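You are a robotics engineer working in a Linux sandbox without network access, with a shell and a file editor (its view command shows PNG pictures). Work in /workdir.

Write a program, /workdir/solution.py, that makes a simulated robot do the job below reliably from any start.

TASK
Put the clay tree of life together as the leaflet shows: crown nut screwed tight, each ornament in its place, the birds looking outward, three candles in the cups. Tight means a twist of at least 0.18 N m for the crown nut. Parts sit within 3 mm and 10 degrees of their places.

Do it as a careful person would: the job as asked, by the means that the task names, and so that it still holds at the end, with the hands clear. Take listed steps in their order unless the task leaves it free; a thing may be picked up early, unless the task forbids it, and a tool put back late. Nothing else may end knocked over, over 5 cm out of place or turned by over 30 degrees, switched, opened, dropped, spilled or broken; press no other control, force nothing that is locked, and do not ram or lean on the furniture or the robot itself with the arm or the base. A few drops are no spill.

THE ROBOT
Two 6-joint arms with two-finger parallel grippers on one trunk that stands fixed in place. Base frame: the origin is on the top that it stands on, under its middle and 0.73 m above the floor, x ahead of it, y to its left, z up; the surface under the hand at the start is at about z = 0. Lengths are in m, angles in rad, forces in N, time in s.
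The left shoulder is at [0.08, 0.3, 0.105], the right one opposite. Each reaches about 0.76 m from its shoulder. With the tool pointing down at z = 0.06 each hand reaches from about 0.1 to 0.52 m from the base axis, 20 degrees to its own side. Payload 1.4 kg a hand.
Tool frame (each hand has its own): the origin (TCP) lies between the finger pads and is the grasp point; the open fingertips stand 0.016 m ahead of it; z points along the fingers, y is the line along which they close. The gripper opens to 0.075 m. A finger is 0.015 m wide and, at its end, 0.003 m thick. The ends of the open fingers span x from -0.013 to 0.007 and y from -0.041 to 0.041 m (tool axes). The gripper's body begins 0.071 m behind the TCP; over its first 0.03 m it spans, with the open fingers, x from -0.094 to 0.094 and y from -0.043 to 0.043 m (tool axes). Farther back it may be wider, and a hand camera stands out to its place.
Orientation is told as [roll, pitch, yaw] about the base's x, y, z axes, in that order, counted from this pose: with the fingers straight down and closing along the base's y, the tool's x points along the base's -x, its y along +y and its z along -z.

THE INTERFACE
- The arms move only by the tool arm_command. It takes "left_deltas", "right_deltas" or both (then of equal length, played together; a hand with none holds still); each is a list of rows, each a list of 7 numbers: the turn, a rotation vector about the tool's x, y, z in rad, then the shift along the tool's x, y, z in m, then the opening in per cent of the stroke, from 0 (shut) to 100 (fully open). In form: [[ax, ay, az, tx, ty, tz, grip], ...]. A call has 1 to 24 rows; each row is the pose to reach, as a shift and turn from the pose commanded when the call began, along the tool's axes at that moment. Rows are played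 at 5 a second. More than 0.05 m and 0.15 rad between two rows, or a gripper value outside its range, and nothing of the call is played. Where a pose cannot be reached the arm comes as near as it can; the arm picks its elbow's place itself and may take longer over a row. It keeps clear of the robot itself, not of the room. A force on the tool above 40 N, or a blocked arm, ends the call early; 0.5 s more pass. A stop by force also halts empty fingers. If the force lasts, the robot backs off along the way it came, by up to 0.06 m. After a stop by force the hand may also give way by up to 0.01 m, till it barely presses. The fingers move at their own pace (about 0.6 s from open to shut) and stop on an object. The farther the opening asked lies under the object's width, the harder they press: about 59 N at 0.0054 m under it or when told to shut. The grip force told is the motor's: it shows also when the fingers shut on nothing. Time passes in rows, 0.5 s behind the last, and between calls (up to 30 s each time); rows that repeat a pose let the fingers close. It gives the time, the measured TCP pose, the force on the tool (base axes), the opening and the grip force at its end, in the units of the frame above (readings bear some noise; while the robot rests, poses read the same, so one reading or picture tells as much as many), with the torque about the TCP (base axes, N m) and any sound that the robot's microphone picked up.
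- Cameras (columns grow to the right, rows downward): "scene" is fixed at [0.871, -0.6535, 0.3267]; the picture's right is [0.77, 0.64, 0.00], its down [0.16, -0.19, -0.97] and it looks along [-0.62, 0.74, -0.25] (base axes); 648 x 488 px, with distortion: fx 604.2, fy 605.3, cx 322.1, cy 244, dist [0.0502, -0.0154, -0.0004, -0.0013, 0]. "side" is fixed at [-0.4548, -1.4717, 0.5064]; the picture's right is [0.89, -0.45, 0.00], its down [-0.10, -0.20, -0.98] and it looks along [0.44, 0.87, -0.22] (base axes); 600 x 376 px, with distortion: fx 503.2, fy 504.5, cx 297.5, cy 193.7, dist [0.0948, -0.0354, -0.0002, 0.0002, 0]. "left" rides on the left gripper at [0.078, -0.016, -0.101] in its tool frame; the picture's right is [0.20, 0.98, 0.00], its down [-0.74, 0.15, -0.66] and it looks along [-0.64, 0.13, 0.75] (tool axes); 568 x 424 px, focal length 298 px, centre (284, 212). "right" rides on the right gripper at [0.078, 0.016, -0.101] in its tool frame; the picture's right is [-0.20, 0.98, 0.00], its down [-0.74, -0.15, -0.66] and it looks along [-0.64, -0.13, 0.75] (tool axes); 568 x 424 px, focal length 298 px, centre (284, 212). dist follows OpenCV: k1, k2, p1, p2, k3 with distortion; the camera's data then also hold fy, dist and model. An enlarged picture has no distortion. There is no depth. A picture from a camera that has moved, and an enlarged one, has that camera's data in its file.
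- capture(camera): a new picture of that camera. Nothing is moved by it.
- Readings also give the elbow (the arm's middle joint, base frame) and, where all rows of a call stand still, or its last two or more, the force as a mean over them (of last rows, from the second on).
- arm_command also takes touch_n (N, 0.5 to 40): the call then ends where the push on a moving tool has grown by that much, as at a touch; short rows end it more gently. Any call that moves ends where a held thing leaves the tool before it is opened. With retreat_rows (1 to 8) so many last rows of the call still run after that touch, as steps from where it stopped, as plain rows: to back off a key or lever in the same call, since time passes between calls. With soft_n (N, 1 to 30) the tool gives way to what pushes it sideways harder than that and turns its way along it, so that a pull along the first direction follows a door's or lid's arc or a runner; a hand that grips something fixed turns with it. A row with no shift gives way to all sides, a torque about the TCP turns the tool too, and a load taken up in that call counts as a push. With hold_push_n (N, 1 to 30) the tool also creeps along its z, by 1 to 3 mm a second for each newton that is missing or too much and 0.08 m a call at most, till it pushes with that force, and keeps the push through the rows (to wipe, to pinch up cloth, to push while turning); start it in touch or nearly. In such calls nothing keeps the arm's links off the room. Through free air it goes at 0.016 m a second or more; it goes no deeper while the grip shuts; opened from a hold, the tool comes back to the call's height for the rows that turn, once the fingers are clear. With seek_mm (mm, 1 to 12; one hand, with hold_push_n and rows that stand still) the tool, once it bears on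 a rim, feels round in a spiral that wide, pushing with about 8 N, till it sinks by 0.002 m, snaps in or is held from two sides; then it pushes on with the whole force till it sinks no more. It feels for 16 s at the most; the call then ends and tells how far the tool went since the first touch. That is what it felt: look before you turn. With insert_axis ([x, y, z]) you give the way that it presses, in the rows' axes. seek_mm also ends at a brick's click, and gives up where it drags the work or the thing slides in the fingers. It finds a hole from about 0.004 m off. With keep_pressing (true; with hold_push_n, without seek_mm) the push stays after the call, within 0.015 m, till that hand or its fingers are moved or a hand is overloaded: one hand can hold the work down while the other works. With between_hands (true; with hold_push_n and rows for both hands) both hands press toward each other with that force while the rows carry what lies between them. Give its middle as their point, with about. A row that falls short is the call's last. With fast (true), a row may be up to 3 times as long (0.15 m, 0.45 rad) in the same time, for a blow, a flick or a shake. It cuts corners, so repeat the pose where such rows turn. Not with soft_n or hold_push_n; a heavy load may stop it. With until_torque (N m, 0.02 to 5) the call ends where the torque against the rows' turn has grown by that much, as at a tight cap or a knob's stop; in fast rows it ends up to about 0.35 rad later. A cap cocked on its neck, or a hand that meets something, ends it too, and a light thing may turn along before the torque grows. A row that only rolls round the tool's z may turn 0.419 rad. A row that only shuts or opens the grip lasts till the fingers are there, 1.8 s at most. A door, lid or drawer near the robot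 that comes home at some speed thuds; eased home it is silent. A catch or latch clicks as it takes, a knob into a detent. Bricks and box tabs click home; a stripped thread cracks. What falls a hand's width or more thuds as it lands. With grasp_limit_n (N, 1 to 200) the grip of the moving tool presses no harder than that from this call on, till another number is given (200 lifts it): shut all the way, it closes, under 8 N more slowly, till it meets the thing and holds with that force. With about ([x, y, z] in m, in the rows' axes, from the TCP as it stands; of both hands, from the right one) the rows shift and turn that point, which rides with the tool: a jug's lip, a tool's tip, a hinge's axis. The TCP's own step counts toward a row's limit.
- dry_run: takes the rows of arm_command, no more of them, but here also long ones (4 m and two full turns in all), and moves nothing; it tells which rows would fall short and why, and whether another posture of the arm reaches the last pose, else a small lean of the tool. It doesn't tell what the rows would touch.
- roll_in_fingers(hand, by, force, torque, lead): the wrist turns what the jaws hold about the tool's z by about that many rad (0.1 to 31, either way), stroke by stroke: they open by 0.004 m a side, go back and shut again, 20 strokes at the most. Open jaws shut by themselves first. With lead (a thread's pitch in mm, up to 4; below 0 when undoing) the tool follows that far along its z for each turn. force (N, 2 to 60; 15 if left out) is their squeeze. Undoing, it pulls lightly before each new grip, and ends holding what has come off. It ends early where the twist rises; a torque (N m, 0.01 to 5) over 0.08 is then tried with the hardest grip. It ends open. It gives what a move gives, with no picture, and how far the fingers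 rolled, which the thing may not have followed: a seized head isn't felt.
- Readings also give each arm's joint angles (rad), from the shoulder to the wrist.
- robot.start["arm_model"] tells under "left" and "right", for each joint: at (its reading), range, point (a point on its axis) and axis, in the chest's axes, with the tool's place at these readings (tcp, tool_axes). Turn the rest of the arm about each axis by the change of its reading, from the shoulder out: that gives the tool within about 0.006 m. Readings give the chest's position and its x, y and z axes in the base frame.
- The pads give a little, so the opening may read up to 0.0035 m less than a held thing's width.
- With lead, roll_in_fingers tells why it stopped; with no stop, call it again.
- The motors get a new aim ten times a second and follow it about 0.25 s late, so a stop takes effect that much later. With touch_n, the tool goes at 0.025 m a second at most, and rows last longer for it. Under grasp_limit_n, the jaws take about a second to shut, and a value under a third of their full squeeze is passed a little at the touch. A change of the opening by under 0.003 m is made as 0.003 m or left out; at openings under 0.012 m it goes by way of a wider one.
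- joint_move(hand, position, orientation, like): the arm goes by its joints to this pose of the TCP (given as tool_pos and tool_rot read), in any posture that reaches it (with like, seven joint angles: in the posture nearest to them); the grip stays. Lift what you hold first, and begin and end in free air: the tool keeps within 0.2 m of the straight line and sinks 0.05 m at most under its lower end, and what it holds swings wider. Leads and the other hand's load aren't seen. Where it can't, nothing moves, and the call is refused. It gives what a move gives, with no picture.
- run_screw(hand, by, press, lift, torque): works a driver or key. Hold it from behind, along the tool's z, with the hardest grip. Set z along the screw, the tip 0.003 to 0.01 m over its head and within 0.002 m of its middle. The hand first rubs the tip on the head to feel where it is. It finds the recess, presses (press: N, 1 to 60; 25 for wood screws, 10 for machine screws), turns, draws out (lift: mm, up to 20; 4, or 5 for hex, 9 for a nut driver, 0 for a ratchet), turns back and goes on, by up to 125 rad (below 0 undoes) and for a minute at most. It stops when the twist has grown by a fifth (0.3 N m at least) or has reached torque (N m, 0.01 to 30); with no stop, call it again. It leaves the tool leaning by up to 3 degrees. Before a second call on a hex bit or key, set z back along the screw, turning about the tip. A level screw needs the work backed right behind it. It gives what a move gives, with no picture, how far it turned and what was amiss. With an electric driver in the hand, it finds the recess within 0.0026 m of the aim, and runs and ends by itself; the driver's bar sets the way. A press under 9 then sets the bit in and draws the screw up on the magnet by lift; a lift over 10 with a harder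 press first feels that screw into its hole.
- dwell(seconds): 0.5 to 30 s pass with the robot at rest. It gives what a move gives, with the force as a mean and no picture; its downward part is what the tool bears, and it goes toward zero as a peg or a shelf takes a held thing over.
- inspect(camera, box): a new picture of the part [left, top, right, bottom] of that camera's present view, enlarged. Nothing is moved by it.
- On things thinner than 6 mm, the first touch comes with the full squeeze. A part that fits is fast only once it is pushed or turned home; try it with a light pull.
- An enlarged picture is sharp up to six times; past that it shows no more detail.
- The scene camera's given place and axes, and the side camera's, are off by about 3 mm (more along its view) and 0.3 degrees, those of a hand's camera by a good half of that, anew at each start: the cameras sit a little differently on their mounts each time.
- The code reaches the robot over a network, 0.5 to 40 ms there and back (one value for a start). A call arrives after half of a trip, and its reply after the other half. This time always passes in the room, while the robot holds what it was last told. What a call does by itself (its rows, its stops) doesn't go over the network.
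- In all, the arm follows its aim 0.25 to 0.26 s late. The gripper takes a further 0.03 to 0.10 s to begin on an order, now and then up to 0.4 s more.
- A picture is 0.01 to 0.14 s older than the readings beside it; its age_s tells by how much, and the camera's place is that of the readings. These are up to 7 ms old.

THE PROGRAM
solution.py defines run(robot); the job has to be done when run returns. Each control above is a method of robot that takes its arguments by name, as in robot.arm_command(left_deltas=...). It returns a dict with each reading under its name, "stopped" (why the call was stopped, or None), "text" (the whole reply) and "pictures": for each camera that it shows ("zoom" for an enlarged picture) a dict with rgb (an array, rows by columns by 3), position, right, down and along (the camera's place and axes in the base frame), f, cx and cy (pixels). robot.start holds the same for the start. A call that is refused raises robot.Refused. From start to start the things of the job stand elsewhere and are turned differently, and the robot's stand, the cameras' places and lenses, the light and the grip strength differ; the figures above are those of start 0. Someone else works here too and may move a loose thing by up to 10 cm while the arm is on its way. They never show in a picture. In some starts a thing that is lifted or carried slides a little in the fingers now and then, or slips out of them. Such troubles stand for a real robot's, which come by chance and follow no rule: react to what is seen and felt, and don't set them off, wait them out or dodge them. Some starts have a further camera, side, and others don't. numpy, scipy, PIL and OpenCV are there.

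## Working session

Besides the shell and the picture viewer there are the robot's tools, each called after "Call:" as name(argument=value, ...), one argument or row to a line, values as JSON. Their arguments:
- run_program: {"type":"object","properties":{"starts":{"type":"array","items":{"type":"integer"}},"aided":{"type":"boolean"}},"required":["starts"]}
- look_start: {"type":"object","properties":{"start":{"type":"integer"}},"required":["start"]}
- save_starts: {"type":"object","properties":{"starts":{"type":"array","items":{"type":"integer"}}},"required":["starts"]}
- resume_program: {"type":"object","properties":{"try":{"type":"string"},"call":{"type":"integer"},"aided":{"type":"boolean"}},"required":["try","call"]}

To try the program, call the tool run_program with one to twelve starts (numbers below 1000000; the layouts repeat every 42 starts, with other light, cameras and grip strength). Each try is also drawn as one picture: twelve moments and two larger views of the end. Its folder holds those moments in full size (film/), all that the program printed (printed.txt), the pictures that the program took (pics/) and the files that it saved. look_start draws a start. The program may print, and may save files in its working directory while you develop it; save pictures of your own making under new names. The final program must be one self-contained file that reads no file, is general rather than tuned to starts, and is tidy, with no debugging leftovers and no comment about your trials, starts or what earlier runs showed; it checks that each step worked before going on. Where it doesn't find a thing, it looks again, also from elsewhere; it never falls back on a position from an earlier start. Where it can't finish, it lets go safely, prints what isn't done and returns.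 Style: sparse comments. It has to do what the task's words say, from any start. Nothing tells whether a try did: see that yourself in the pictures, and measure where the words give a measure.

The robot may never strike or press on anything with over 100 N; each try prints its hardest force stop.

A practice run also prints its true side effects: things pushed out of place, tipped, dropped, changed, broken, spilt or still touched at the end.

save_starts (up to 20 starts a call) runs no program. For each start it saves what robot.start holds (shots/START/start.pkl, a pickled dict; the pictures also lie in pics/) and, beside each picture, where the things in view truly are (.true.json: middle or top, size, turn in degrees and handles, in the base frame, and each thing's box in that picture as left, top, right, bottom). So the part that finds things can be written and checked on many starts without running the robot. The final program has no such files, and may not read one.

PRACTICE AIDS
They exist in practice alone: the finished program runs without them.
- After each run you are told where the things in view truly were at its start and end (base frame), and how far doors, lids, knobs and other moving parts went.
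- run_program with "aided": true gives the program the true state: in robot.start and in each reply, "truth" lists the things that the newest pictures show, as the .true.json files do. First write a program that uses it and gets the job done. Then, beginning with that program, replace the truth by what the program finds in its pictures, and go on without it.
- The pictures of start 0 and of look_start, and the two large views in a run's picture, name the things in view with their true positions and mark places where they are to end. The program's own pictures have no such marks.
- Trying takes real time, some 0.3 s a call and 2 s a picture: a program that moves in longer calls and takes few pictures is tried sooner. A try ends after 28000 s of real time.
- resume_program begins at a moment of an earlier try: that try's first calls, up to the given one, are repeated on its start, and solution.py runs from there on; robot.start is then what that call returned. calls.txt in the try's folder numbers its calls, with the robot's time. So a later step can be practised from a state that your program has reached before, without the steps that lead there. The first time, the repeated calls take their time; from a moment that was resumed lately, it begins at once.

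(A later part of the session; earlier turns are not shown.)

Call:
run_program(
  starts=[3010,3011,3012,3013,3014,3015,3016,3017,3018,3019],
)

```text
start 3010: the program ran to its end; ended at 1672 s after 1053 calls; force stops 0; side effects: none; picture: runs/059_start3010/film.png
truly, at the start (base frame, m): tree foot middle [0.406, 0.073, 0.075], turned -10.0 degrees; long bough middle [0.46, 0.365, 0.031], turned -91.0 degrees; trunk bead middle [0.191, 0.046, 0.018], turned -138.0 degrees; short bough middle [0.161, -0.043, 0.021], turned 161.0 degrees; clay cactus middle [0.388, 0.537, 0.026], turned 168.0 degrees; clay pomegranate middle [0.147, 0.323, 0.02], turned -133.0 degrees; clay flower middle [0.156, 0.477, 0.016], turned -24.0 degrees; clay bird middle [0.551, 0.477, 0.007], turned -68.0 degrees; clay bird middle [0.126, 0.241, 0.007], turned -1.0 degrees; clay flower middle [0.204, 0.185, 0.016], turned 101.0 degrees; clay cactus middle [0.174, 0.135, 0.026], turned -173.0 degrees; clay pomegranate middle [0.319, 0.533, 0.02], turned 56.0 degrees; purple candle middle [0.46, -0.099, 0.034], turned -156.0 degrees; purple candle middle [0.359, -0.084, 0.034], turned 76.0 degrees; purple candle middle [0.448, -0.176, 0.034], turned -75.0 degrees; crown nut middle [0.21, -0.196, 0.017], turned -156.0 degrees
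truly, at the end (base frame, m): tree foot middle [0.304, 0.027, 0.075], turned -130.0 degrees; long bough middle [0.303, 0.027, 0.081], turned 49.0 degrees; trunk bead middle [0.303, 0.026, 0.094], turned 177.0 degrees; short bough middle [0.304, 0.027, 0.133], turned 50.0 degrees; clay cactus middle [0.312, -0.027, 0.047], turned 51.0 degrees; clay pomegranate middle [0.249, 0.026, 0.041], turned -30.0 degrees; clay flower middle [0.245, -0.041, 0.085], turned 125.0 degrees; clay bird middle [0.335, 0.063, 0.163], turned 50.0 degrees; clay bird middle [0.272, -0.011, 0.163], turned -130.0 degrees; clay flower middle [0.362, 0.096, 0.085], turned 64.0 degrees; clay cactus middle [0.359, 0.029, 0.047], turned -55.0 degrees; clay pomegranate middle [0.296, 0.081, 0.041], turned -66.0 degrees; purple candle middle [0.392, 0.129, 0.122], turned -118.0 degrees; purple candle middle [0.304, 0.027, 0.19], turned 105.0 degrees; purple candle middle [0.215, -0.075, 0.122], turned -31.0 degrees; crown nut middle [0.304, 0.027, 0.155], turned 153.0 degrees
yellow bird: the fingers did not close as they should
yellow bird: the yellow bird is not where it was
yellow bird: the yellow bird cannot be reached
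yellow bird: the arm was stopped
yellow bird: the yellow bird cannot be reached
yellow bird: the arm was stopped
yellow bird: the arm was stopped
yellow bird: the arm was stopped
The tree of life is put together.

start 3011: the program ran to its end; ended at 1424 s after 977 calls; force stops 0; side effects: none; picture: runs/059_start3011/film.png
truly, at the start (base frame, m): tree foot middle [0.285, 0.038, 0.075], turned -102.0 degrees; long bough middle [0.475, 0.275, 0.031], turned -88.0 degrees; trunk bead middle [0.256, -0.439, 0.018], turned 48.0 degrees; short bough middle [0.179, -0.125, 0.021], turned -54.0 degrees; clay cactus middle [0.399, 0.371, 0.026], turned -98.0 degrees; clay pomegranate middle [0.091, 0.166, 0.02], turned 24.0 degrees; clay flower middle [0.324, 0.409, 0.016], turned -33.0 degrees; clay bird middle [0.328, -0.102, 0.007], turned -93.0 degrees; clay bird middle [0.408, 0.247, 0.007], turned -165.0 degrees; clay flower middle [0.247, 0.395, 0.016], turned -176.0 degrees; clay cactus middle [0.557, 0.33, 0.026], turned 146.0 degrees; clay pomegranate middle [0.48, 0.082, 0.02], turned -44.0 degrees; purple candle middle [0.411, -0.213, 0.034], turned 150.0 degrees; purple candle middle [0.283, -0.408, 0.009], turned -4.0 degrees; purple candle middle [0.404, -0.276, 0.034], turned 1.0 degrees; crown nut middle [0.482, -0.248, 0.017], turned -86.0 degrees
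truly, at the end (base frame, m): tree foot middle [0.287, 0.035, 0.075], turned -125.0 degrees; long bough middle [0.287, 0.035, 0.081], turned -124.0 degrees; trunk bead middle [0.287, 0.035, 0.094], turned 57.0 degrees; short bough middle [0.287, 0.036, 0.133], turned -126.0 degrees; clay cactus middle [0.341, 0.041, 0.047], turned -81.0 degrees; clay pomegranate middle [0.232, 0.03, 0.041], turned -125.0 degrees; clay flower middle [0.238, -0.04, 0.085], turned 132.0 degrees; clay bird middle [0.315, 0.076, 0.163], turned 54.0 degrees; clay bird middle [0.259, -0.003, 0.163], turned -125.0 degrees; clay flower middle [0.336, 0.11, 0.085], turned -37.0 degrees; clay cactus middle [0.3, -0.017, 0.047], turned -110.0 degrees; clay pomegranate middle [0.274, 0.088, 0.041], turned -155.0 degrees; purple candle middle [0.287, 0.035, 0.19], turned -150.0 degrees; purple candle middle [0.213, -0.077, 0.122], turned -93.0 degrees; purple candle middle [0.362, 0.148, 0.122], turned 38.0 degrees; crown nut middle [0.287, 0.035, 0.155], turned -76.0 degrees
teal bird: the teal bird left the fingers
right candle: the right candle is not seen on its seat
The tree of life is put together.

start 3012: the program ran to its end; ended at 1412 s after 1000 calls; force stops 0; side effects: none; picture: runs/059_start3012/film.png
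truly, at the start (base frame, m): tree foot middle [0.302, -0.083, 0.075], turned -98.0 degrees; long bough middle [0.477, 0.216, 0.031], turned -93.0 degrees; trunk bead middle [0.329, -0.206, 0.018], turned -102.0 degrees; short bough middle [0.19, -0.513, 0.021], turned 13.0 degrees; clay cactus middle [0.535, 0.227, 0.026], turned -158.0 degrees; clay pomegranate middle [0.416, 0.056, 0.02], turned -180.0 degrees; clay flower middle [0.259, 0.025, 0.01], turned -114.0 degrees; clay bird middle [0.153, -0.04, 0.007], turned -108.0 degrees; clay bird middle [0.308, 0.379, 0.007], turned 179.0 degrees; clay flower middle [0.186, 0.089, 0.016], turned -178.0 degrees; clay cactus middle [0.187, 0.332, 0.026], turned 5.0 degrees; clay pomegranate middle [0.435, -0.094, 0.02], turned -139.0 degrees; purple candle middle [0.475, -0.334, 0.034], turned -128.0 degrees; purple candle middle [0.458, -0.038, 0.034], turned 68.0 degrees; purple candle middle [0.435, -0.209, 0.034], turned 25.0 degrees; crown nut middle [0.163, 0.029, 0.017], turned -165.0 degrees
truly, at the end (base frame, m): tree foot middle [0.281, -0.039, 0.075], turned -124.0 degrees; long bough middle [0.28, -0.039, 0.081], turned -124.0 degrees; trunk bead middle [0.281, -0.039, 0.094], turned -114.0 degrees; short bough middle [0.28, -0.039, 0.133], turned 55.0 degrees; clay cactus middle [0.295, -0.092, 0.047], turned 161.0 degrees; clay pomegranate middle [0.267, 0.013, 0.041], turned 103.0 degrees; clay flower middle [0.231, -0.114, 0.085], turned 26.0 degrees; clay bird middle [0.308, 0.001, 0.163], turned 55.0 degrees; clay bird middle [0.253, -0.079, 0.163], turned -124.0 degrees; clay flower middle [0.33, 0.036, 0.085], turned 161.0 degrees; clay cactus middle [0.335, -0.032, 0.047], turned -34.0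 degrees; clay pomegranate middle [0.227, -0.046, 0.041], turned -141.0 degrees; purple candle middle [0.205, -0.151, 0.122], turned -87.0 degrees; purple candle middle [0.28, -0.039, 0.19], turned 66.0 degrees; purple candle middle [0.356, 0.073, 0.122], turned 45.0 degrees; crown nut middle [0.281, -0.039, 0.155], turned 137.0 degrees
The tree of life is put together.

start 3013: the program ran to its end; ended at 1302 s after 884 calls; force stops 0; side effects: none; picture: runs/059_start3013/film.png
truly, at the start (base frame, m): tree foot middle [0.332, -0.125, 0.075], turned -25.0 degrees; long bough middle [0.481, 0.168, 0.031], turned -88.0 degrees; trunk bead middle [0.484, -0.429, 0.018], turned -1.0 degrees; short bough middle [0.459, -0.329, 0.021], turned 33.0 degrees; clay cactus middle [0.131, -0.1, 0.026], turned -53.0 degrees; clay pomegranate middle [0.199, -0.063, 0.02], turned 105.0 degrees; clay flower middle [0.421, 0.23, 0.016], turned -59.0 degrees; clay bird middle [0.445, 0.326, 0.007], turned 67.0 degrees; clay bird middle [0.33, 0.028, 0.015], turned -175.0 degrees; clay flower middle [0.134, 0.057, 0.016], turned -144.0 degrees; clay cactus middle [0.427, 0.289, 0.026], turned -104.0 degrees; clay pomegranate middle [0.152, 0.281, 0.012], turned -115.0 degrees; purple candle middle [0.166, -0.515, 0.034], turned 88.0 degrees; purple candle middle [0.392, -0.47, 0.034], turned 78.0 degrees; purple candle middle [0.236, -0.326, 0.034], turned -126.0 degrees; crown nut middle [0.497, -0.113, 0.017], turned 42.0 degrees
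truly, at the end (base frame, m): tree foot middle [0.369, -0.078, 0.075], turned -134.0 degrees; long bough middle [0.369, -0.079, 0.081], turned -131.0 degrees; trunk bead middle [0.369, -0.077, 0.094], turned 54.0 degrees; short bough middle [0.369, -0.078, 0.133], turned 46.0 degrees; clay cactus middle [0.424, -0.08, 0.047], turned -134.0 degrees; clay pomegranate middle [0.364, -0.024, 0.041], turned 139.0 degrees; clay flower middle [0.311, -0.147, 0.085], turned -117.0 degrees; clay bird middle [0.403, -0.044, 0.163], turned 47.0 degrees; clay bird middle [0.336, -0.114, 0.163], turned -133.0 degrees; clay flower middle [0.428, -0.01, 0.085], turned 139.0 degrees; clay cactus middle [0.375, -0.132, 0.047], turned -1.0 degrees; clay pomegranate middle [0.315, -0.076, 0.041], turned -151.0 degrees; purple candle middle [0.458, 0.024, 0.122], turned -147.0 degrees; purple candle middle [0.281, -0.181, 0.122], turned 144.0 degrees; purple candle middle [0.369, -0.078, 0.19], turned -26.0 degrees; crown nut middle [0.369, -0.078, 0.155], turned -40.0 degrees
The tree of life is put together.

start 3014: the program ran to its end; ended at 1526 s after 753 calls; force stops 0; side effects: none; picture: runs/059_start3014/film.png
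truly, at the start (base frame, m): tree foot middle [0.276, -0.126, 0.075], turned -87.0 degrees; long bough middle [0.464, 0.226, 0.031], turned 90.0 degrees; trunk bead middle [0.376, 0.061, 0.018], turned 159.0 degrees; short bough middle [0.394, -0.41, 0.021], turned -166.0 degrees; clay cactus middle [0.134, -0.029, 0.026], turned 94.0 degrees; clay pomegranate middle [0.154, 0.28, 0.02], turned 170.0 degrees; clay flower middle [0.056, 0.169, 0.016], turned -84.0 degrees; clay bird middle [0.409, -0.072, 0.007], turned -168.0 degrees; clay bird middle [0.414, -0.008, 0.015], turned 7.0 degrees; clay flower middle [0.13, 0.131, 0.016], turned 26.0 degrees; clay cactus middle [0.131, 0.037, 0.026], turned -126.0 degrees; clay pomegranate middle [0.384, 0.244, 0.02], turned 7.0 degrees; purple candle middle [0.159, -0.179, 0.034], turned 83.0 degrees; purple candle middle [0.139, -0.373, 0.034], turned -41.0 degrees; purple candle middle [0.392, -0.299, 0.034], turned 27.0 degrees; crown nut middle [0.278, -0.249, 0.017], turned -83.0 degrees
truly, at the end (base frame, m): tree foot middle [0.301, -0.104, 0.075], turned -74.0 degrees; long bough middle [0.302, -0.104, 0.081], turned 104.0 degrees; trunk bead middle [0.376, 0.061, 0.018], turned 159.0 degrees; short bough middle [0.394, -0.41, 0.021], turned -166.0 degrees; clay cactus middle [0.351, -0.127, 0.047], turned -14.0 degrees; clay pomegranate middle [0.272, -0.149, 0.041], turned -17.0 degrees; clay flower middle [0.056, 0.169, 0.016], turned -84.0 degrees; clay bird middle [0.409, -0.072, 0.007], turned -168.0 degrees; clay bird middle [0.414, -0.008, 0.015], turned 7.0 degrees; clay flower middle [0.28, -0.017, 0.085], turned 30.0 degrees; clay cactus middle [0.331, -0.058, 0.047], turned -180.0 degrees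; clay pomegranate middle [0.252, -0.08, 0.041], turned 24.0 degrees; purple candle middle [0.159, -0.179, 0.034], turned 83.0 degrees; purple candle middle [0.139, -0.373, 0.034], turned -41.0 degrees; purple candle middle [0.392, -0.299, 0.034], turned 27.0 degrees; crown nut middle [0.278, -0.249, 0.017], turned -83.0 degrees
front right pomegranate: the arm was stopped
orange flower: the arm was stopped
orange flower: the arm was stopped
orange flower: the arm was stopped
orange flower: the arm was stopped
orange flower: the arm was stopped
orange flower: the arm was stopped
orange flower: the arm was stopped
orange flower: the arm was stopped
orange flower: the arm was stopped
orange flower: the arm was stopped
orange flower: the arm was stopped
orange flower: the arm was stopped
orange flower: the arm was stopped
orange flower: the arm was stopped
orange flower: the arm was stopped
orange flower: the arm was stopped
orange flower: the arm was stopped
Not done: orange flower, bead, short bough, crown nut, teal bird, yellow bird, top candle, left candle, right candle, tightening the crown nut

start 3015: the program ran to its end; ended at 2080 s after 1291 calls; force stops 0; side effects: none; picture: runs/059_start3015/film.png
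truly, at the start (base frame, m): tree foot middle [0.329, 0.032, 0.075], turned 179.0 degrees; long bough middle [0.475, 0.309, 0.031], turned -98.0 degrees; trunk bead middle [0.196, 0.073, 0.018], turned -64.0 degrees; short bough middle [0.45, -0.159, 0.021], turned 128.0 degrees; clay cactus middle [0.395, 0.175, 0.026], turned -56.0 degrees; clay pomegranate middle [0.138, 0.285, 0.012], turned -168.0 degrees; clay flower middle [0.421, 0.373, 0.016], turned 100.0 degrees; clay bird middle [0.165, -0.002, 0.007], turned -1.0 degrees; clay bird middle [0.185, 0.368, 0.007], turned -85.0 degrees; clay flower middle [0.127, 0.079, 0.016], turned -57.0 degrees; clay cactus middle [0.446, 0.205, 0.021], turned -114.0 degrees; clay pomegranate middle [0.465, -0.056, 0.02], turned -148.0 degrees; purple candle middle [0.392, -0.39, 0.034], turned 171.0 degrees; purple candle middle [0.42, -0.314, 0.034], turned 109.0 degrees; purple candle middle [0.342, -0.094, 0.034], turned -17.0 degrees; crown nut middle [0.227, -0.386, 0.017], turned 86.0 degrees
truly, at the end (base frame, m): tree foot middle [0.28, 0.008, 0.075], turned -122.0 degrees; long bough middle [0.28, 0.008, 0.081], turned -123.0 degrees; trunk bead middle [0.281, 0.008, 0.094], turned -103.0 degrees; short bough middle [0.279, 0.008, 0.133], turned -123.0 degrees; clay cactus middle [0.333, 0.017, 0.047], turned -31.0 degrees; clay pomegranate middle [0.226, 0.0, 0.041], turned -15.0 degrees; clay flower middle [0.231, -0.067, 0.085], turned -93.0 degrees; clay bird middle [0.305, 0.049, 0.163], turned 58.0 degrees; clay bird middle [0.253, -0.032, 0.163], turned -123.0 degrees; clay flower middle [0.329, 0.084, 0.085], turned -108.0 degrees; clay cactus middle [0.296, -0.044, 0.047], turned -81.0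 degrees; clay pomegranate middle [0.264, 0.061, 0.041], turned -157.0 degrees; purple candle middle [0.353, 0.121, 0.122], turned 157.0 degrees; purple candle middle [0.206, -0.105, 0.122], turned 161.0 degrees; purple candle middle [0.279, 0.008, 0.19], turned -8.0 degrees; crown nut middle [0.28, 0.008, 0.155], turned 155.0 degrees
front right pomegranate: the fingers did not close as they should
front right pomegranate: the pomegranate is not where it was
front right pomegranate: the pomegranate left the fingers
back right cactus: the cactus is not where it was
The tree of life is put together.

start 3016: the program ran to its end; ended at 1363 s after 954 calls; force stops 0; side effects: none; picture: runs/059_start3016/film.png
truly, at the start (base frame, m): tree foot middle [0.174, -0.022, 0.075], turned -45.0 degrees; long bough middle [0.37, 0.306, 0.031], turned 90.0 degrees; trunk bead middle [0.326, -0.095, 0.018], turned -34.0 degrees; short bough middle [0.393, -0.381, 0.021], turned -152.0 degrees; clay cactus middle [0.236, 0.385, 0.026], turned 68.0 degrees; clay pomegranate middle [0.349, 0.087, 0.02], turned -7.0 degrees; clay flower middle [0.313, 0.275, 0.016], turned -39.0 degrees; clay bird middle [0.03, 0.109, 0.007], turned 57.0 degrees; clay bird middle [0.321, 0.211, 0.007], turned -36.0 degrees; clay flower middle [0.506, 0.276, 0.016], turned -93.0 degrees; clay cactus middle [0.359, -0.013, 0.026], turned -135.0 degrees; clay pomegranate middle [0.125, -0.181, 0.02], turned 23.0 degrees; purple candle middle [0.342, -0.149, 0.034], turned 50.0 degrees; purple candle middle [0.269, -0.319, 0.034], turned 176.0 degrees; purple candle middle [0.297, -0.185, 0.034], turned 43.0 degrees; crown nut middle [0.351, -0.215, 0.017], turned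 76.0 degrees
truly, at the end (base frame, m): tree foot middle [0.252, 0.013, 0.075], turned -105.0 degrees; long bough middle [0.252, 0.013, 0.081], turned 78.0 degrees; trunk bead middle [0.252, 0.013, 0.094], turned 11.0 degrees; short bough middle [0.251, 0.013, 0.133], turned -107.0 degrees; clay cactus middle [0.3, 0.038, 0.047], turned -16.0 degrees; clay pomegranate middle [0.221, 0.059, 0.041], turned 177.0 degrees; clay flower middle [0.233, -0.074, 0.085], turned -72.0 degrees; clay bird middle [0.265, 0.059, 0.163], turned 74.0 degrees; clay bird middle [0.237, -0.034, 0.163], turned -107.0 degrees; clay flower middle [0.271, 0.101, 0.085], turned -178.0 degrees; clay cactus middle [0.281, -0.032, 0.047], turned -107.0 degrees; clay pomegranate middle [0.203, -0.011, 0.041], turned 152.0 degrees; purple candle middle [0.281, 0.146, 0.122], turned 105.0 degrees; purple candle middle [0.223, -0.119, 0.122], turned -134.0 degrees; purple candle middle [0.252, 0.013, 0.19], turned 79.0 degrees; crown nut middle [0.252, 0.013, 0.155], turned 101.0 degrees
The tree of life is put together.

start 3017: the program ran to its end; ended at 1502 s after 1032 calls; force stops 0; side effects: none; picture: runs/059_start3017/film.png
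truly, at the start (base frame, m): tree foot middle [0.307, 0.025, 0.075], turned -89.0 degrees; long bough middle [0.475, 0.262, 0.031], turned -95.0 degrees; trunk bead middle [0.459, -0.274, 0.018], turned -9.0 degrees; short bough middle [0.439, -0.109, 0.021], turned -166.0 degrees; clay cactus middle [0.135, 0.194, 0.026], turned -169.0 degrees; clay pomegranate middle [0.268, 0.424, 0.02], turned -46.0 degrees; clay flower middle [0.465, -0.015, 0.016], turned -59.0 degrees; clay bird middle [0.34, 0.454, 0.007], turned -121.0 degrees; clay bird middle [0.153, 0.317, 0.007], turned -143.0 degrees; clay flower middle [0.38, 0.209, 0.016], turned -171.0 degrees; clay cactus middle [0.4, 0.344, 0.026], turned 34.0 degrees; clay pomegranate middle [0.172, 0.336, 0.02], turned -19.0 degrees; purple candle middle [0.553, -0.252, 0.034], turned 141.0 degrees; purple candle middle [0.185, 0.048, 0.034], turned -27.0 degrees; purple candle middle [0.174, -0.383, 0.034], turned 48.0 degrees; crown nut middle [0.2, -0.13, 0.017], turned -4.0 degrees
truly, at the end (base frame, m): tree foot middle [0.308, 0.028, 0.075], turned -121.0 degrees; long bough middle [0.308, 0.028, 0.081], turned 59.0 degrees; trunk bead middle [0.306, 0.029, 0.094], turned 15.0 degrees; short bough middle [0.308, 0.028, 0.133], turned 58.0 degrees; clay cactus middle [0.362, 0.037, 0.047], turned 164.0 degrees; clay pomegranate middle [0.254, 0.018, 0.041], turned 67.0 degrees; clay flower middle [0.262, -0.049, 0.085], turned -92.0 degrees; clay bird middle [0.334, 0.069, 0.163], turned 58.0 degrees; clay bird middle [0.283, -0.013, 0.163], turned -121.0 degrees; clay flower middle [0.355, 0.105, 0.085], turned 86.0 degrees; clay cactus middle [0.325, -0.024, 0.047], turned -2.0 degrees; clay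 pomegranate middle [0.291, 0.08, 0.041], turned 80.0 degrees; purple candle middle [0.379, 0.143, 0.122], turned 144.0 degrees; purple candle middle [0.308, 0.028, 0.19], turned -8.0 degrees; purple candle middle [0.238, -0.088, 0.122], turned -172.0 degrees; crown nut middle [0.308, 0.028, 0.155], turned -68.0 degrees
front left pomegranate: the pomegranate is not where it was
teal bird: the teal bird left the fingers
teal bird: the teal bird has moved
yellow bird: the yellow bird left the fingers
The tree of life is put together.

start 3018: the program ran to its end; ended at 1458 s after 993 calls; force stops 0; side effects: none; picture: runs/059_start3018/film.png
truly, at the start (base frame, m): tree foot middle [0.418, 0.113, 0.075], turned -163.0 degrees; long bough middle [0.542, 0.452, 0.031], turned 34.0 degrees; trunk bead middle [0.13, 0.152, 0.018], turned -104.0 degrees; short bough middle [0.452, -0.07, 0.021], turned 131.0 degrees; clay cactus middle [0.118, 0.411, 0.026], turned 43.0 degrees; clay pomegranate middle [0.483, 0.31, 0.02], turned -168.0 degrees; clay flower middle [0.291, 0.082, 0.016], turned 106.0 degrees; clay bird middle [0.423, 0.291, 0.007], turned 146.0 degrees; clay bird middle [0.194, 0.388, 0.007], turned 41.0 degrees; clay flower middle [0.35, 0.529, 0.016], turned -122.0 degrees; clay cactus middle [0.15, 0.239, 0.026], turned 111.0 degrees; clay pomegranate middle [0.155, 0.35, 0.02], turned -38.0 degrees; purple candle middle [0.19, -0.055, 0.034], turned 117.0 degrees; purple candle middle [0.399, -0.223, 0.034], turned -141.0 degrees; purple candle middle [0.185, -0.222, 0.034], turned -178.0 degrees; crown nut middle [0.361, -0.024, 0.017], turned 48.0 degrees
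truly, at the end (base frame, m): tree foot middle [0.226, -0.009, 0.075], turned 62.0 degrees; long bough middle [0.226, -0.009, 0.081], turned -119.0 degrees; trunk bead middle [0.226, -0.009, 0.094], turned -52.0 degrees; short bough middle [0.226, -0.009, 0.133], turned 62.0 degrees; clay cactus middle [0.279, 0.004, 0.047], turned 32.0 degrees; clay pomegranate middle [0.206, 0.041, 0.041], turned 78.0 degrees; clay flower middle [0.182, -0.089, 0.085], turned -147.0 degrees; clay bird middle [0.249, 0.033, 0.163], turned 63.0 degrees; clay bird middle [0.204, -0.052, 0.163], turned -118.0 degrees; clay flower middle [0.268, 0.069, 0.085], turned 76.0 degrees; clay cactus middle [0.246, -0.061, 0.047], turned 63.0 degrees; clay pomegranate middle [0.173, -0.022, 0.041], turned 31.0 degrees; purple candle middle [0.29, 0.109, 0.122], turned 147.0 degrees; purple candle middle [0.226, -0.01, 0.19], turned -80.0 degrees; purple candle middle [0.16, -0.128, 0.122], turned -93.0 degrees; crown nut middle [0.226, -0.009, 0.155], turned -28.0 degrees
bead: the bead left the fingers
The tree of life is put together.

start 3019: the program ran to its end; ended at 1503 s after 1002 calls; force stops 0; side effects: none; picture: runs/059_start3019/film.png
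truly, at the start (base frame, m): tree foot middle [0.307, -0.191, 0.075], turned -88.0 degrees; long bough middle [0.481, 0.041, 0.031], turned -87.0 degrees; trunk bead middle [0.393, -0.315, 0.018], turned 177.0 degrees; short bough middle [0.439, -0.425, 0.021], turned -40.0 degrees; clay cactus middle [0.284, -0.077, 0.026], turned 1.0 degrees; clay pomegranate middle [0.421, 0.049, 0.019], turned -160.0 degrees; clay flower middle [0.113, 0.1, 0.016], turned 157.0 degrees; clay bird middle [0.454, -0.104, 0.007], turned 165.0 degrees; clay bird middle [0.183, 0.184, 0.007], turned -68.0 degrees; clay flower middle [0.405, 0.185, 0.016], turned -103.0 degrees; clay cactus middle [0.326, 0.239, 0.026], turned 144.0 degrees; clay pomegranate middle [0.159, -0.089, 0.02], turned -102.0 degrees; purple candle middle [0.133, -0.465, 0.034], turned 47.0 degrees; purple candle middle [0.153, -0.219, 0.009], turned 96.0 degrees; purple candle middle [0.199, -0.318, 0.034], turned -30.0 degrees; crown nut middle [0.246, -0.618, 0.017], turned -106.0 degrees
truly, at the end (base frame, m): tree foot middle [0.362, -0.157, 0.075], turned -131.0 degrees; long bough middle [0.362, -0.157, 0.081], turned -127.0 degrees; trunk bead middle [0.362, -0.156, 0.094], turned 133.0 degrees; short bough middle [0.362, -0.156, 0.133], turned 49.0 degrees; clay cactus middle [0.417, -0.156, 0.047], turned -116.0 degrees; clay pomegranate middle [0.308, -0.158, 0.041], turned -121.0 degrees; clay flower middle [0.308, -0.228, 0.085], turned 98.0 degrees; clay bird middle [0.394, -0.119, 0.163], turned 49.0 degrees; clay bird middle [0.331, -0.193, 0.163], turned -131.0 degrees; clay flower middle [0.417, -0.085, 0.085], turned 158.0 degrees; clay cactus middle [0.37, -0.211, 0.047], turned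 168.0 degrees; clay pomegranate middle [0.355, -0.103, 0.041], turned -66.0 degrees; purple candle middle [0.362, -0.157, 0.19], turned 87.0 degrees; purple candle middle [0.281, -0.264, 0.122], turned 165.0 degrees; purple candle middle [0.444, -0.05, 0.122], turned 63.0 degrees; crown nut middle [0.362, -0.157, 0.155], turned -82.0 degrees
front left pomegranate: the pomegranate is not where it was
long bough: the long bough is not where it was
The tree of life is put together.
```

```bash
cd /workdir; cat > tmp/ends59.txt <<'EOF'
3010 tree foot middle [0.304, 0.027, 0.075], turned -130.0 degrees; long bough middle [0.303, 0.027, 0.081], turned 49.0 degrees; trunk bead middle [0.303, 0.026, 0.094], turned 177.0 degrees; short bough middle [0.304, 0.027, 0.133], turned 50.0 degrees; clay cactus middle [0.312, -0.027, 0.047], turned 51.0 degrees; clay pomegranate middle [0.249, 0.026, 0.041], turned -30.0 degrees; clay flower middle [0.245, -0.041, 0.085], turned 125.0 degrees; clay bird middle [0.335, 0.063, 0.163], turned 50.0 degrees; clay bird middle [0.272, -0.011, 0.163], turned -130.0 degrees; clay flower middle [0.362, 0.096, 0.085], turned 64.0 degrees; clay cactus middle [0.359, 0.029, 0.047], turned -55.0 degrees; clay pomegranate middle [0.296, 0.081, 0.041], turned -66.0 degrees; purple candle middle [0.392, 0.129, 0.122], turned -118.0 degrees; purple candle middle [0.304, 0.027, 0.19], turned 105.0 degrees; purple candle middle [0.215, -0.075, 0.122], turned -31.0 degrees; crown nut middle [0.304, 0.027, 0.155], turned 153.0 degrees
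3011 tree foot middle [0.287, 0.035, 0.075], turned -125.0 degrees; long bough middle [0.287, 0.035, 0.081], turned -124.0 degrees; trunk bead middle [0.287, 0.035, 0.094], turned 57.0 degrees; short bough middle [0.287, 0.036, 0.133], turned -126.0 degrees; clay cactus middle [0.341, 0.041, 0.047], turned -81.0 degrees; clay pomegranate middle [0.232, 0.03, 0.041], turned -125.0 degrees; clay flower middle [0.238, -0.04, 0.085], turned 132.0 degrees; clay bird middle [0.315, 0.076, 0.163], turned 54.0 degrees; clay bird middle [0.259, -0.003, 0.163], turned -125.0 degrees; clay flower middle [0.336, 0.11, 0.085], turned -37.0 degrees; clay cactus middle [0.3, -0.017, 0.047], turned -110.0 degrees; clay pomegranate middle [0.274, 0.088, 0.041], turned -155.0 degrees; purple candle middle [0.287, 0.035, 0.19], turned -150.0 degrees; purple candle middle [0.213, -0.077, 0.122], turned -93.0 degrees; purple candle middle [0.362, 0.148, 0.122], turned 38.0 degrees; crown nut middle [0.287, 0.035, 0.155], turned -76.0 degrees
3012 tree foot middle [0.281, -0.039, 0.075], turned -124.0 degrees; long bough middle [0.28, -0.039, 0.081], turned -124.0 degrees; trunk bead middle [0.281, -0.039, 0.094], turned -114.0 degrees; short bough middle [0.28, -0.039, 0.133], turned 55.0 degrees; clay cactus middle [0.295, -0.092, 0.047], turned 161.0 degrees; clay pomegranate middle [0.267, 0.013, 0.041], turned 103.0 degrees; clay flower middle [0.231, -0.114, 0.085], turned 26.0 degrees; clay bird middle [0.308, 0.001, 0.163], turned 55.0 degrees; clay bird middle [0.253, -0.079, 0.163], turned -124.0 degrees; clay flower middle [0.33, 0.036, 0.085], turned 161.0 degrees; clay cactus middle [0.335, -0.032, 0.047], turned -34.0 degrees; clay pomegranate middle [0.227, -0.046, 0.041], turned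 -141.0 degrees; purple candle middle [0.205, -0.151, 0.122], turned -87.0 degrees; purple candle middle [0.28, -0.039, 0.19], turned 66.0 degrees; purple candle middle [0.356, 0.073, 0.122], turned 45.0 degrees; crown nut middle [0.281, -0.039, 0.155], turned 137.0 degrees
3013 tree foot middle [0.369, -0.078, 0.075], turned -134.0 degrees; long bough middle [0.369, -0.079, 0.081], turned -131.0 degrees; trunk bead middle [0.369, -0.077, 0.094], turned 54.0 degrees; short bough middle [0.369, -0.078, 0.133], turned 46.0 degrees; clay cactus middle [0.424, -0.08, 0.047], turned -134.0 degrees; clay pomegranate middle [0.364, -0.024, 0.041], turned 139.0 degrees; clay flower middle [0.311, -0.147, 0.085], turned -117.0 degrees; clay bird middle [0.403, -0.044, 0.163], turned 47.0 degrees; clay bird middle [0.336, -0.114, 0.163], turned -133.0 degrees; clay flower middle [0.428, -0.01, 0.085], turned 139.0 degrees; clay cactus middle [0.375, -0.132, 0.047], turned -1.0 degrees; clay pomegranate middle [0.315, -0.076, 0.041], turned -151.0 degrees; purple candle middle [0.458, 0.024, 0.122], turned -147.0 degrees; purple candle middle [0.281, -0.181, 0.122], turned 144.0 degrees; purple candle middle [0.369, -0.078, 0.19], turned -26.0 degrees; crown nut middle [0.369, -0.078, 0.155], turned -40.0 degrees
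3015 tree foot middle [0.28, 0.008, 0.075], turned -122.0 degrees; long bough middle [0.28, 0.008, 0.081], turned -123.0 degrees; trunk bead middle [0.281, 0.008, 0.094], turned -103.0 degrees; short bough middle [0.279, 0.008, 0.133], turned -123.0 degrees; clay cactus middle [0.333, 0.017, 0.047], turned -31.0 degrees; clay pomegranate middle [0.226, 0.0, 0.041], turned -15.0 degrees; clay flower middle [0.231, -0.067, 0.085], turned -93.0 degrees; clay bird middle [0.305, 0.049, 0.163], turned 58.0 degrees; clay bird middle [0.253, -0.032, 0.163], turned -123.0 degrees; clay flower middle [0.329, 0.084, 0.085], turned -108.0 degrees; clay cactus middle [0.296, -0.044, 0.047], turned -81.0 degrees; clay pomegranate middle [0.264, 0.061, 0.041], turned -157.0 degrees; purple candle middle [0.353, 0.121, 0.122], turned 157.0 degrees; purple candle middle [0.206, -0.105, 0.122], turned 161.0 degrees; purple candle middle [0.279, 0.008, 0.19], turned -8.0 degrees; crown nut middle [0.28, 0.008, 0.155], turned 155.0 degrees
3016 tree foot middle [0.252, 0.013, 0.075], turned -105.0 degrees; long bough middle [0.252, 0.013, 0.081], turned 78.0 degrees; trunk bead middle [0.252, 0.013, 0.094], turned 11.0 degrees; short bough middle [0.251, 0.013, 0.133], turned -107.0 degrees; clay cactus middle [0.3, 0.038, 0.047], turned -16.0 degrees; clay pomegranate middle [0.221, 0.059, 0.041], turned 177.0 degrees; clay flower middle [0.233, -0.074, 0.085], turned -72.0 degrees; clay bird middle [0.265, 0.059, 0.163], turned 74.0 degrees; clay bird middle [0.237, -0.034, 0.163], turned -107.0 degrees; clay flower middle [0.271, 0.101, 0.085], turned -178.0 degrees; clay cactus middle [0.281, -0.032, 0.047], turned -107.0 degrees; clay pomegranate middle [0.203, -0.011, 0.041], turned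 152.0 degrees; purple candle middle [0.281, 0.146, 0.122], turned 105.0 degrees; purple candle middle [0.223, -0.119, 0.122], turned -134.0 degrees; purple candle middle [0.252, 0.013, 0.19], turned 79.0 degrees; crown nut middle [0.252, 0.013, 0.155], turned 101.0 degrees
3017 tree foot middle [0.308, 0.028, 0.075], turned -121.0 degrees; long bough middle [0.308, 0.028, 0.081], turned 59.0 degrees; trunk bead middle [0.306, 0.029, 0.094], turned 15.0 degrees; short bough middle [0.308, 0.028, 0.133], turned 58.0 degrees; clay cactus middle [0.362, 0.037, 0.047], turned 164.0 degrees; clay pomegranate middle [0.254, 0.018, 0.041], turned 67.0 degrees; clay flower middle [0.262, -0.049, 0.085], turned -92.0 degrees; clay bird middle [0.334, 0.069, 0.163], turned 58.0 degrees; clay bird middle [0.283, -0.013, 0.163], turned -121.0 degrees; clay flower middle [0.355, 0.105, 0.085], turned 86.0 degrees; clay cactus middle [0.325, -0.024, 0.047], turned -2.0 degrees; clay pomegranate middle [0.291, 0.08, 0.041], turned 80.0 degrees; purple candle middle [0.379, 0.143, 0.122], turned 144.0 degrees; purple candle middle [0.308, 0.028, 0.19], turned -8.0 degrees; purple candle middle [0.238, -0.088, 0.122], turned -172.0 degrees; crown nut middle [0.308, 0.028, 0.155], turned -68.0 degrees
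3018 tree foot middle [0.226, -0.009, 0.075], turned 62.0 degrees; long bough middle [0.226, -0.009, 0.081], turned -119.0 degrees; trunk bead middle [0.226, -0.009, 0.094], turned -52.0 degrees; short bough middle [0.226, -0.009, 0.133], turned 62.0 degrees; clay cactus middle [0.279, 0.004, 0.047], turned 32.0 degrees; clay pomegranate middle [0.206, 0.041, 0.041], turned 78.0 degrees; clay flower middle [0.182, -0.089, 0.085], turned -147.0 degrees; clay bird middle [0.249, 0.033, 0.163], turned 63.0 degrees; clay bird middle [0.204, -0.052, 0.163], turned -118.0 degrees; clay flower middle [0.268, 0.069, 0.085], turned 76.0 degrees; clay cactus middle [0.246, -0.061, 0.047], turned 63.0 degrees; clay pomegranate middle [0.173, -0.022, 0.041], turned 31.0 degrees; purple candle middle [0.29, 0.109, 0.122], turned 147.0 degrees; purple candle middle [0.226, -0.01, 0.19], turned -80.0 degrees; purple candle middle [0.16, -0.128, 0.122], turned -93.0 degrees; crown nut middle [0.226, -0.009, 0.155], turned -28.0 degrees
3019 tree foot middle [0.362, -0.157, 0.075], turned -131.0 degrees; long bough middle [0.362, -0.157, 0.081], turned -127.0 degrees; trunk bead middle [0.362, -0.156, 0.094], turned 133.0 degrees; short bough middle [0.362, -0.156, 0.133], turned 49.0 degrees; clay cactus middle [0.417, -0.156, 0.047], turned -116.0 degrees; clay pomegranate middle [0.308, -0.158, 0.041], turned -121.0 degrees; clay flower middle [0.308, -0.228, 0.085], turned 98.0 degrees; clay bird middle [0.394, -0.119, 0.163], turned 49.0 degrees; clay bird middle [0.331, -0.193, 0.163], turned -131.0 degrees; clay flower middle [0.417, -0.085, 0.085], turned 158.0 degrees; clay cactus middle [0.37, -0.211, 0.047], turned 168.0 degrees; clay pomegranate middle [0.355, -0.103, 0.041],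 turned -66.0 degrees; purple candle middle [0.362, -0.157, 0.19], turned 87.0 degrees; purple candle middle [0.281, -0.264, 0.122], turned 165.0 degrees; purple candle middle [0.444, -0.05, 0.122], turned 63.0 degrees; crown nut middle [0.362, -0.157, 0.155], turned -82.0 degrees
EOF
python tmp/ends.py tmp/ends59.txt
for d in runs/*_start*; do n=${d##*start}; if [ $((n % 42)) = 32 ] && [ -f $d/log.txt ]; then echo $d; grep -a "carry orange\|STOP" $d/log.txt | sed 's/000000000[0-9]*//; s/\[call \([0-9]*\).*/c\1/' | cut -c1-150 | head -6; fi; done | tail -32; sed -n '/def follow_up/,/def travel/p' src/g_eyes.py | head -30
```

```text
3010 16 worst mm 1.7 boughs deg -1 0 birds deg [0, 0] sides [1, -1, 1, -1]
3011 16 worst mm 2.2 boughs deg 1 -1 birds deg [0, 1] sides [1, -1, 1, -1]
3012 16 worst mm 1.4 boughs deg 0 -1 birds deg [0, 1] sides [1, -1, 1, -1]
3013 16 worst mm 1.6 boughs deg 3 0 birds deg [1, 1] sides [1, -1, 1, -1]
3015 16 worst mm 1.4 boughs deg -1 -1 birds deg [1, 0] sides [1, -1, 1, -1]
3016 16 worst mm 1.5 boughs deg 3 -2 birds deg [1, 0] sides [1, -1, 1, -1]
3017 16 worst mm 2.2 boughs deg 0 -1 birds deg [0, 1] sides [1, -1, 1, -1]
3018 16 worst mm 1.8 boughs deg -1 0 birds deg [1, 0] sides [1, -1, 1, -1]
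3019 16 worst mm 1.8 boughs deg 4 0 birds deg [0, 0] sides [1, -1, 1, -1]
runs/030_start74
  carry orange flower [ 65.8 166.   17.7] tilt 0 right cost 1.67 w 29.5 in part 30 on table 30 -> orange flower [ 330.5 -176.7   69. ] c463
   !! STOP 870 stopped in row 5 (left hand): the force on the tool changed by as much as was asked; the commanded pose now lies on the row's line, as 
runs/031_start116
   !! STOP 202 stopped in row 5 (right hand): the force on the tool changed by as much as was asked; the commanded pose now lies on the row's line, as
runs/032_start116
runs/033_start116
runs/034_start116
runs/036_start158
   !! STOP 217 stopped in row 5 (left hand): the force on the tool changed by as much as was asked; the commanded pose now lies on the row's line, as 
  carry orange flower [ 65.2 165.6  17.7] tilt 0 right cost 1.85 w 29.5 in part 30 on table 30 -> orange flower [ 330.2 -176.9   69. ] c461
  carry orange flower [ 65.5 166.2  17.7] tilt 0 right cost 2.51 w 29.5 in part 40 on table 40 -> orange flower [ 330.2 -176.9   69. ] c480
runs/046_start1292
   !! STOP 153 stopped in row 5 (right hand): the force on the tool changed by as much as was asked; the commanded pose now lies on the row's line, as
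  carry orange flower [ 63.9 165.4  17.7] tilt 0 right cost 6.74 w 29.5 in part 10 on table 10 -> orange flower [ 332.2 -175.8   69. ] c370
  carry orange flower [ 65.3 166.7  17.7] tilt 0 right cost 7.46 w 29.5 in part 30 on table 30 -> orange flower [ 332.2 -175.8   69. ] c388
  carry orange flower [ 65.4 164.6  17.7] tilt 0 right cost 7.7 w 29.5 in part 30 on table 30 -> orange flower [ 332.2 -175.8   69. ] c412
  carry orange flower [ 65.4 166.1  17.7] tilt 0 right cost 8.64 w 29.5 in part 10 on table 10 -> orange flower [ 332.2 -175.8   69. ] c433
  carry orange flower [ 64.7 167.1  17.7] tilt 0 right cost 8.43 w 29.5 in part 40 on table 40 -> orange flower [ 332.2 -175.8   69. ] c449
runs/054_start2216
   !! STOP 193 stopped in row 4 (left hand): the force on the tool changed by as much as was asked; the commanded pose now lies on the row's line, as 
  carry orange flower [ 65.2 165.3  17.7] tilt 0 right cost 6.9 w 29.5 in part 10 on table 10 -> orange flower [ 331.7 -176.3   69. ] c423
  carry orange flower [ 65.1 168.   17.7] tilt 0 right cost 7.81 w 29.5 in part 30 on table 30 -> orange flower [ 331.7 -176.3   69. ] c442
  carry orange flower [ 65.5 165.9  17.7] tilt 0 right cost 8.5 w 29.5 in part 40 on table 40 -> orange flower [ 331.7 -176.3   69. ] c463
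   !! STOP 475 stopped in row 4 (right hand): the held thing left the tool; the commanded pose is now the measured one
  carry orange flower [ 72.4 175.4  10.8] tilt 59 left cost 15.5 w 28.0 in part 82 on table 30 -> free spot [372.6 185.9   1.7] c509
    def follow_up(self, arm, whole):
        """After a move: the load has gone along, unless it has left the fingers."""
        if arm.load:
            thing = arm.load
            self.move(thing, arm.tool @ arm.held)
            if not whole:
                arm.jaws(0, rows=5)
            if arm.opening < 0.001:
                arm.load = None
                self.forget(thing)
                raise Trouble(f"the {thing.kind.name} left the fingers")
        if not whole:
            arm.mishaps.append(arm.q)
            raise Trouble("the arm was stopped")

    def travel(self, arm, q, may_clear=True):
```

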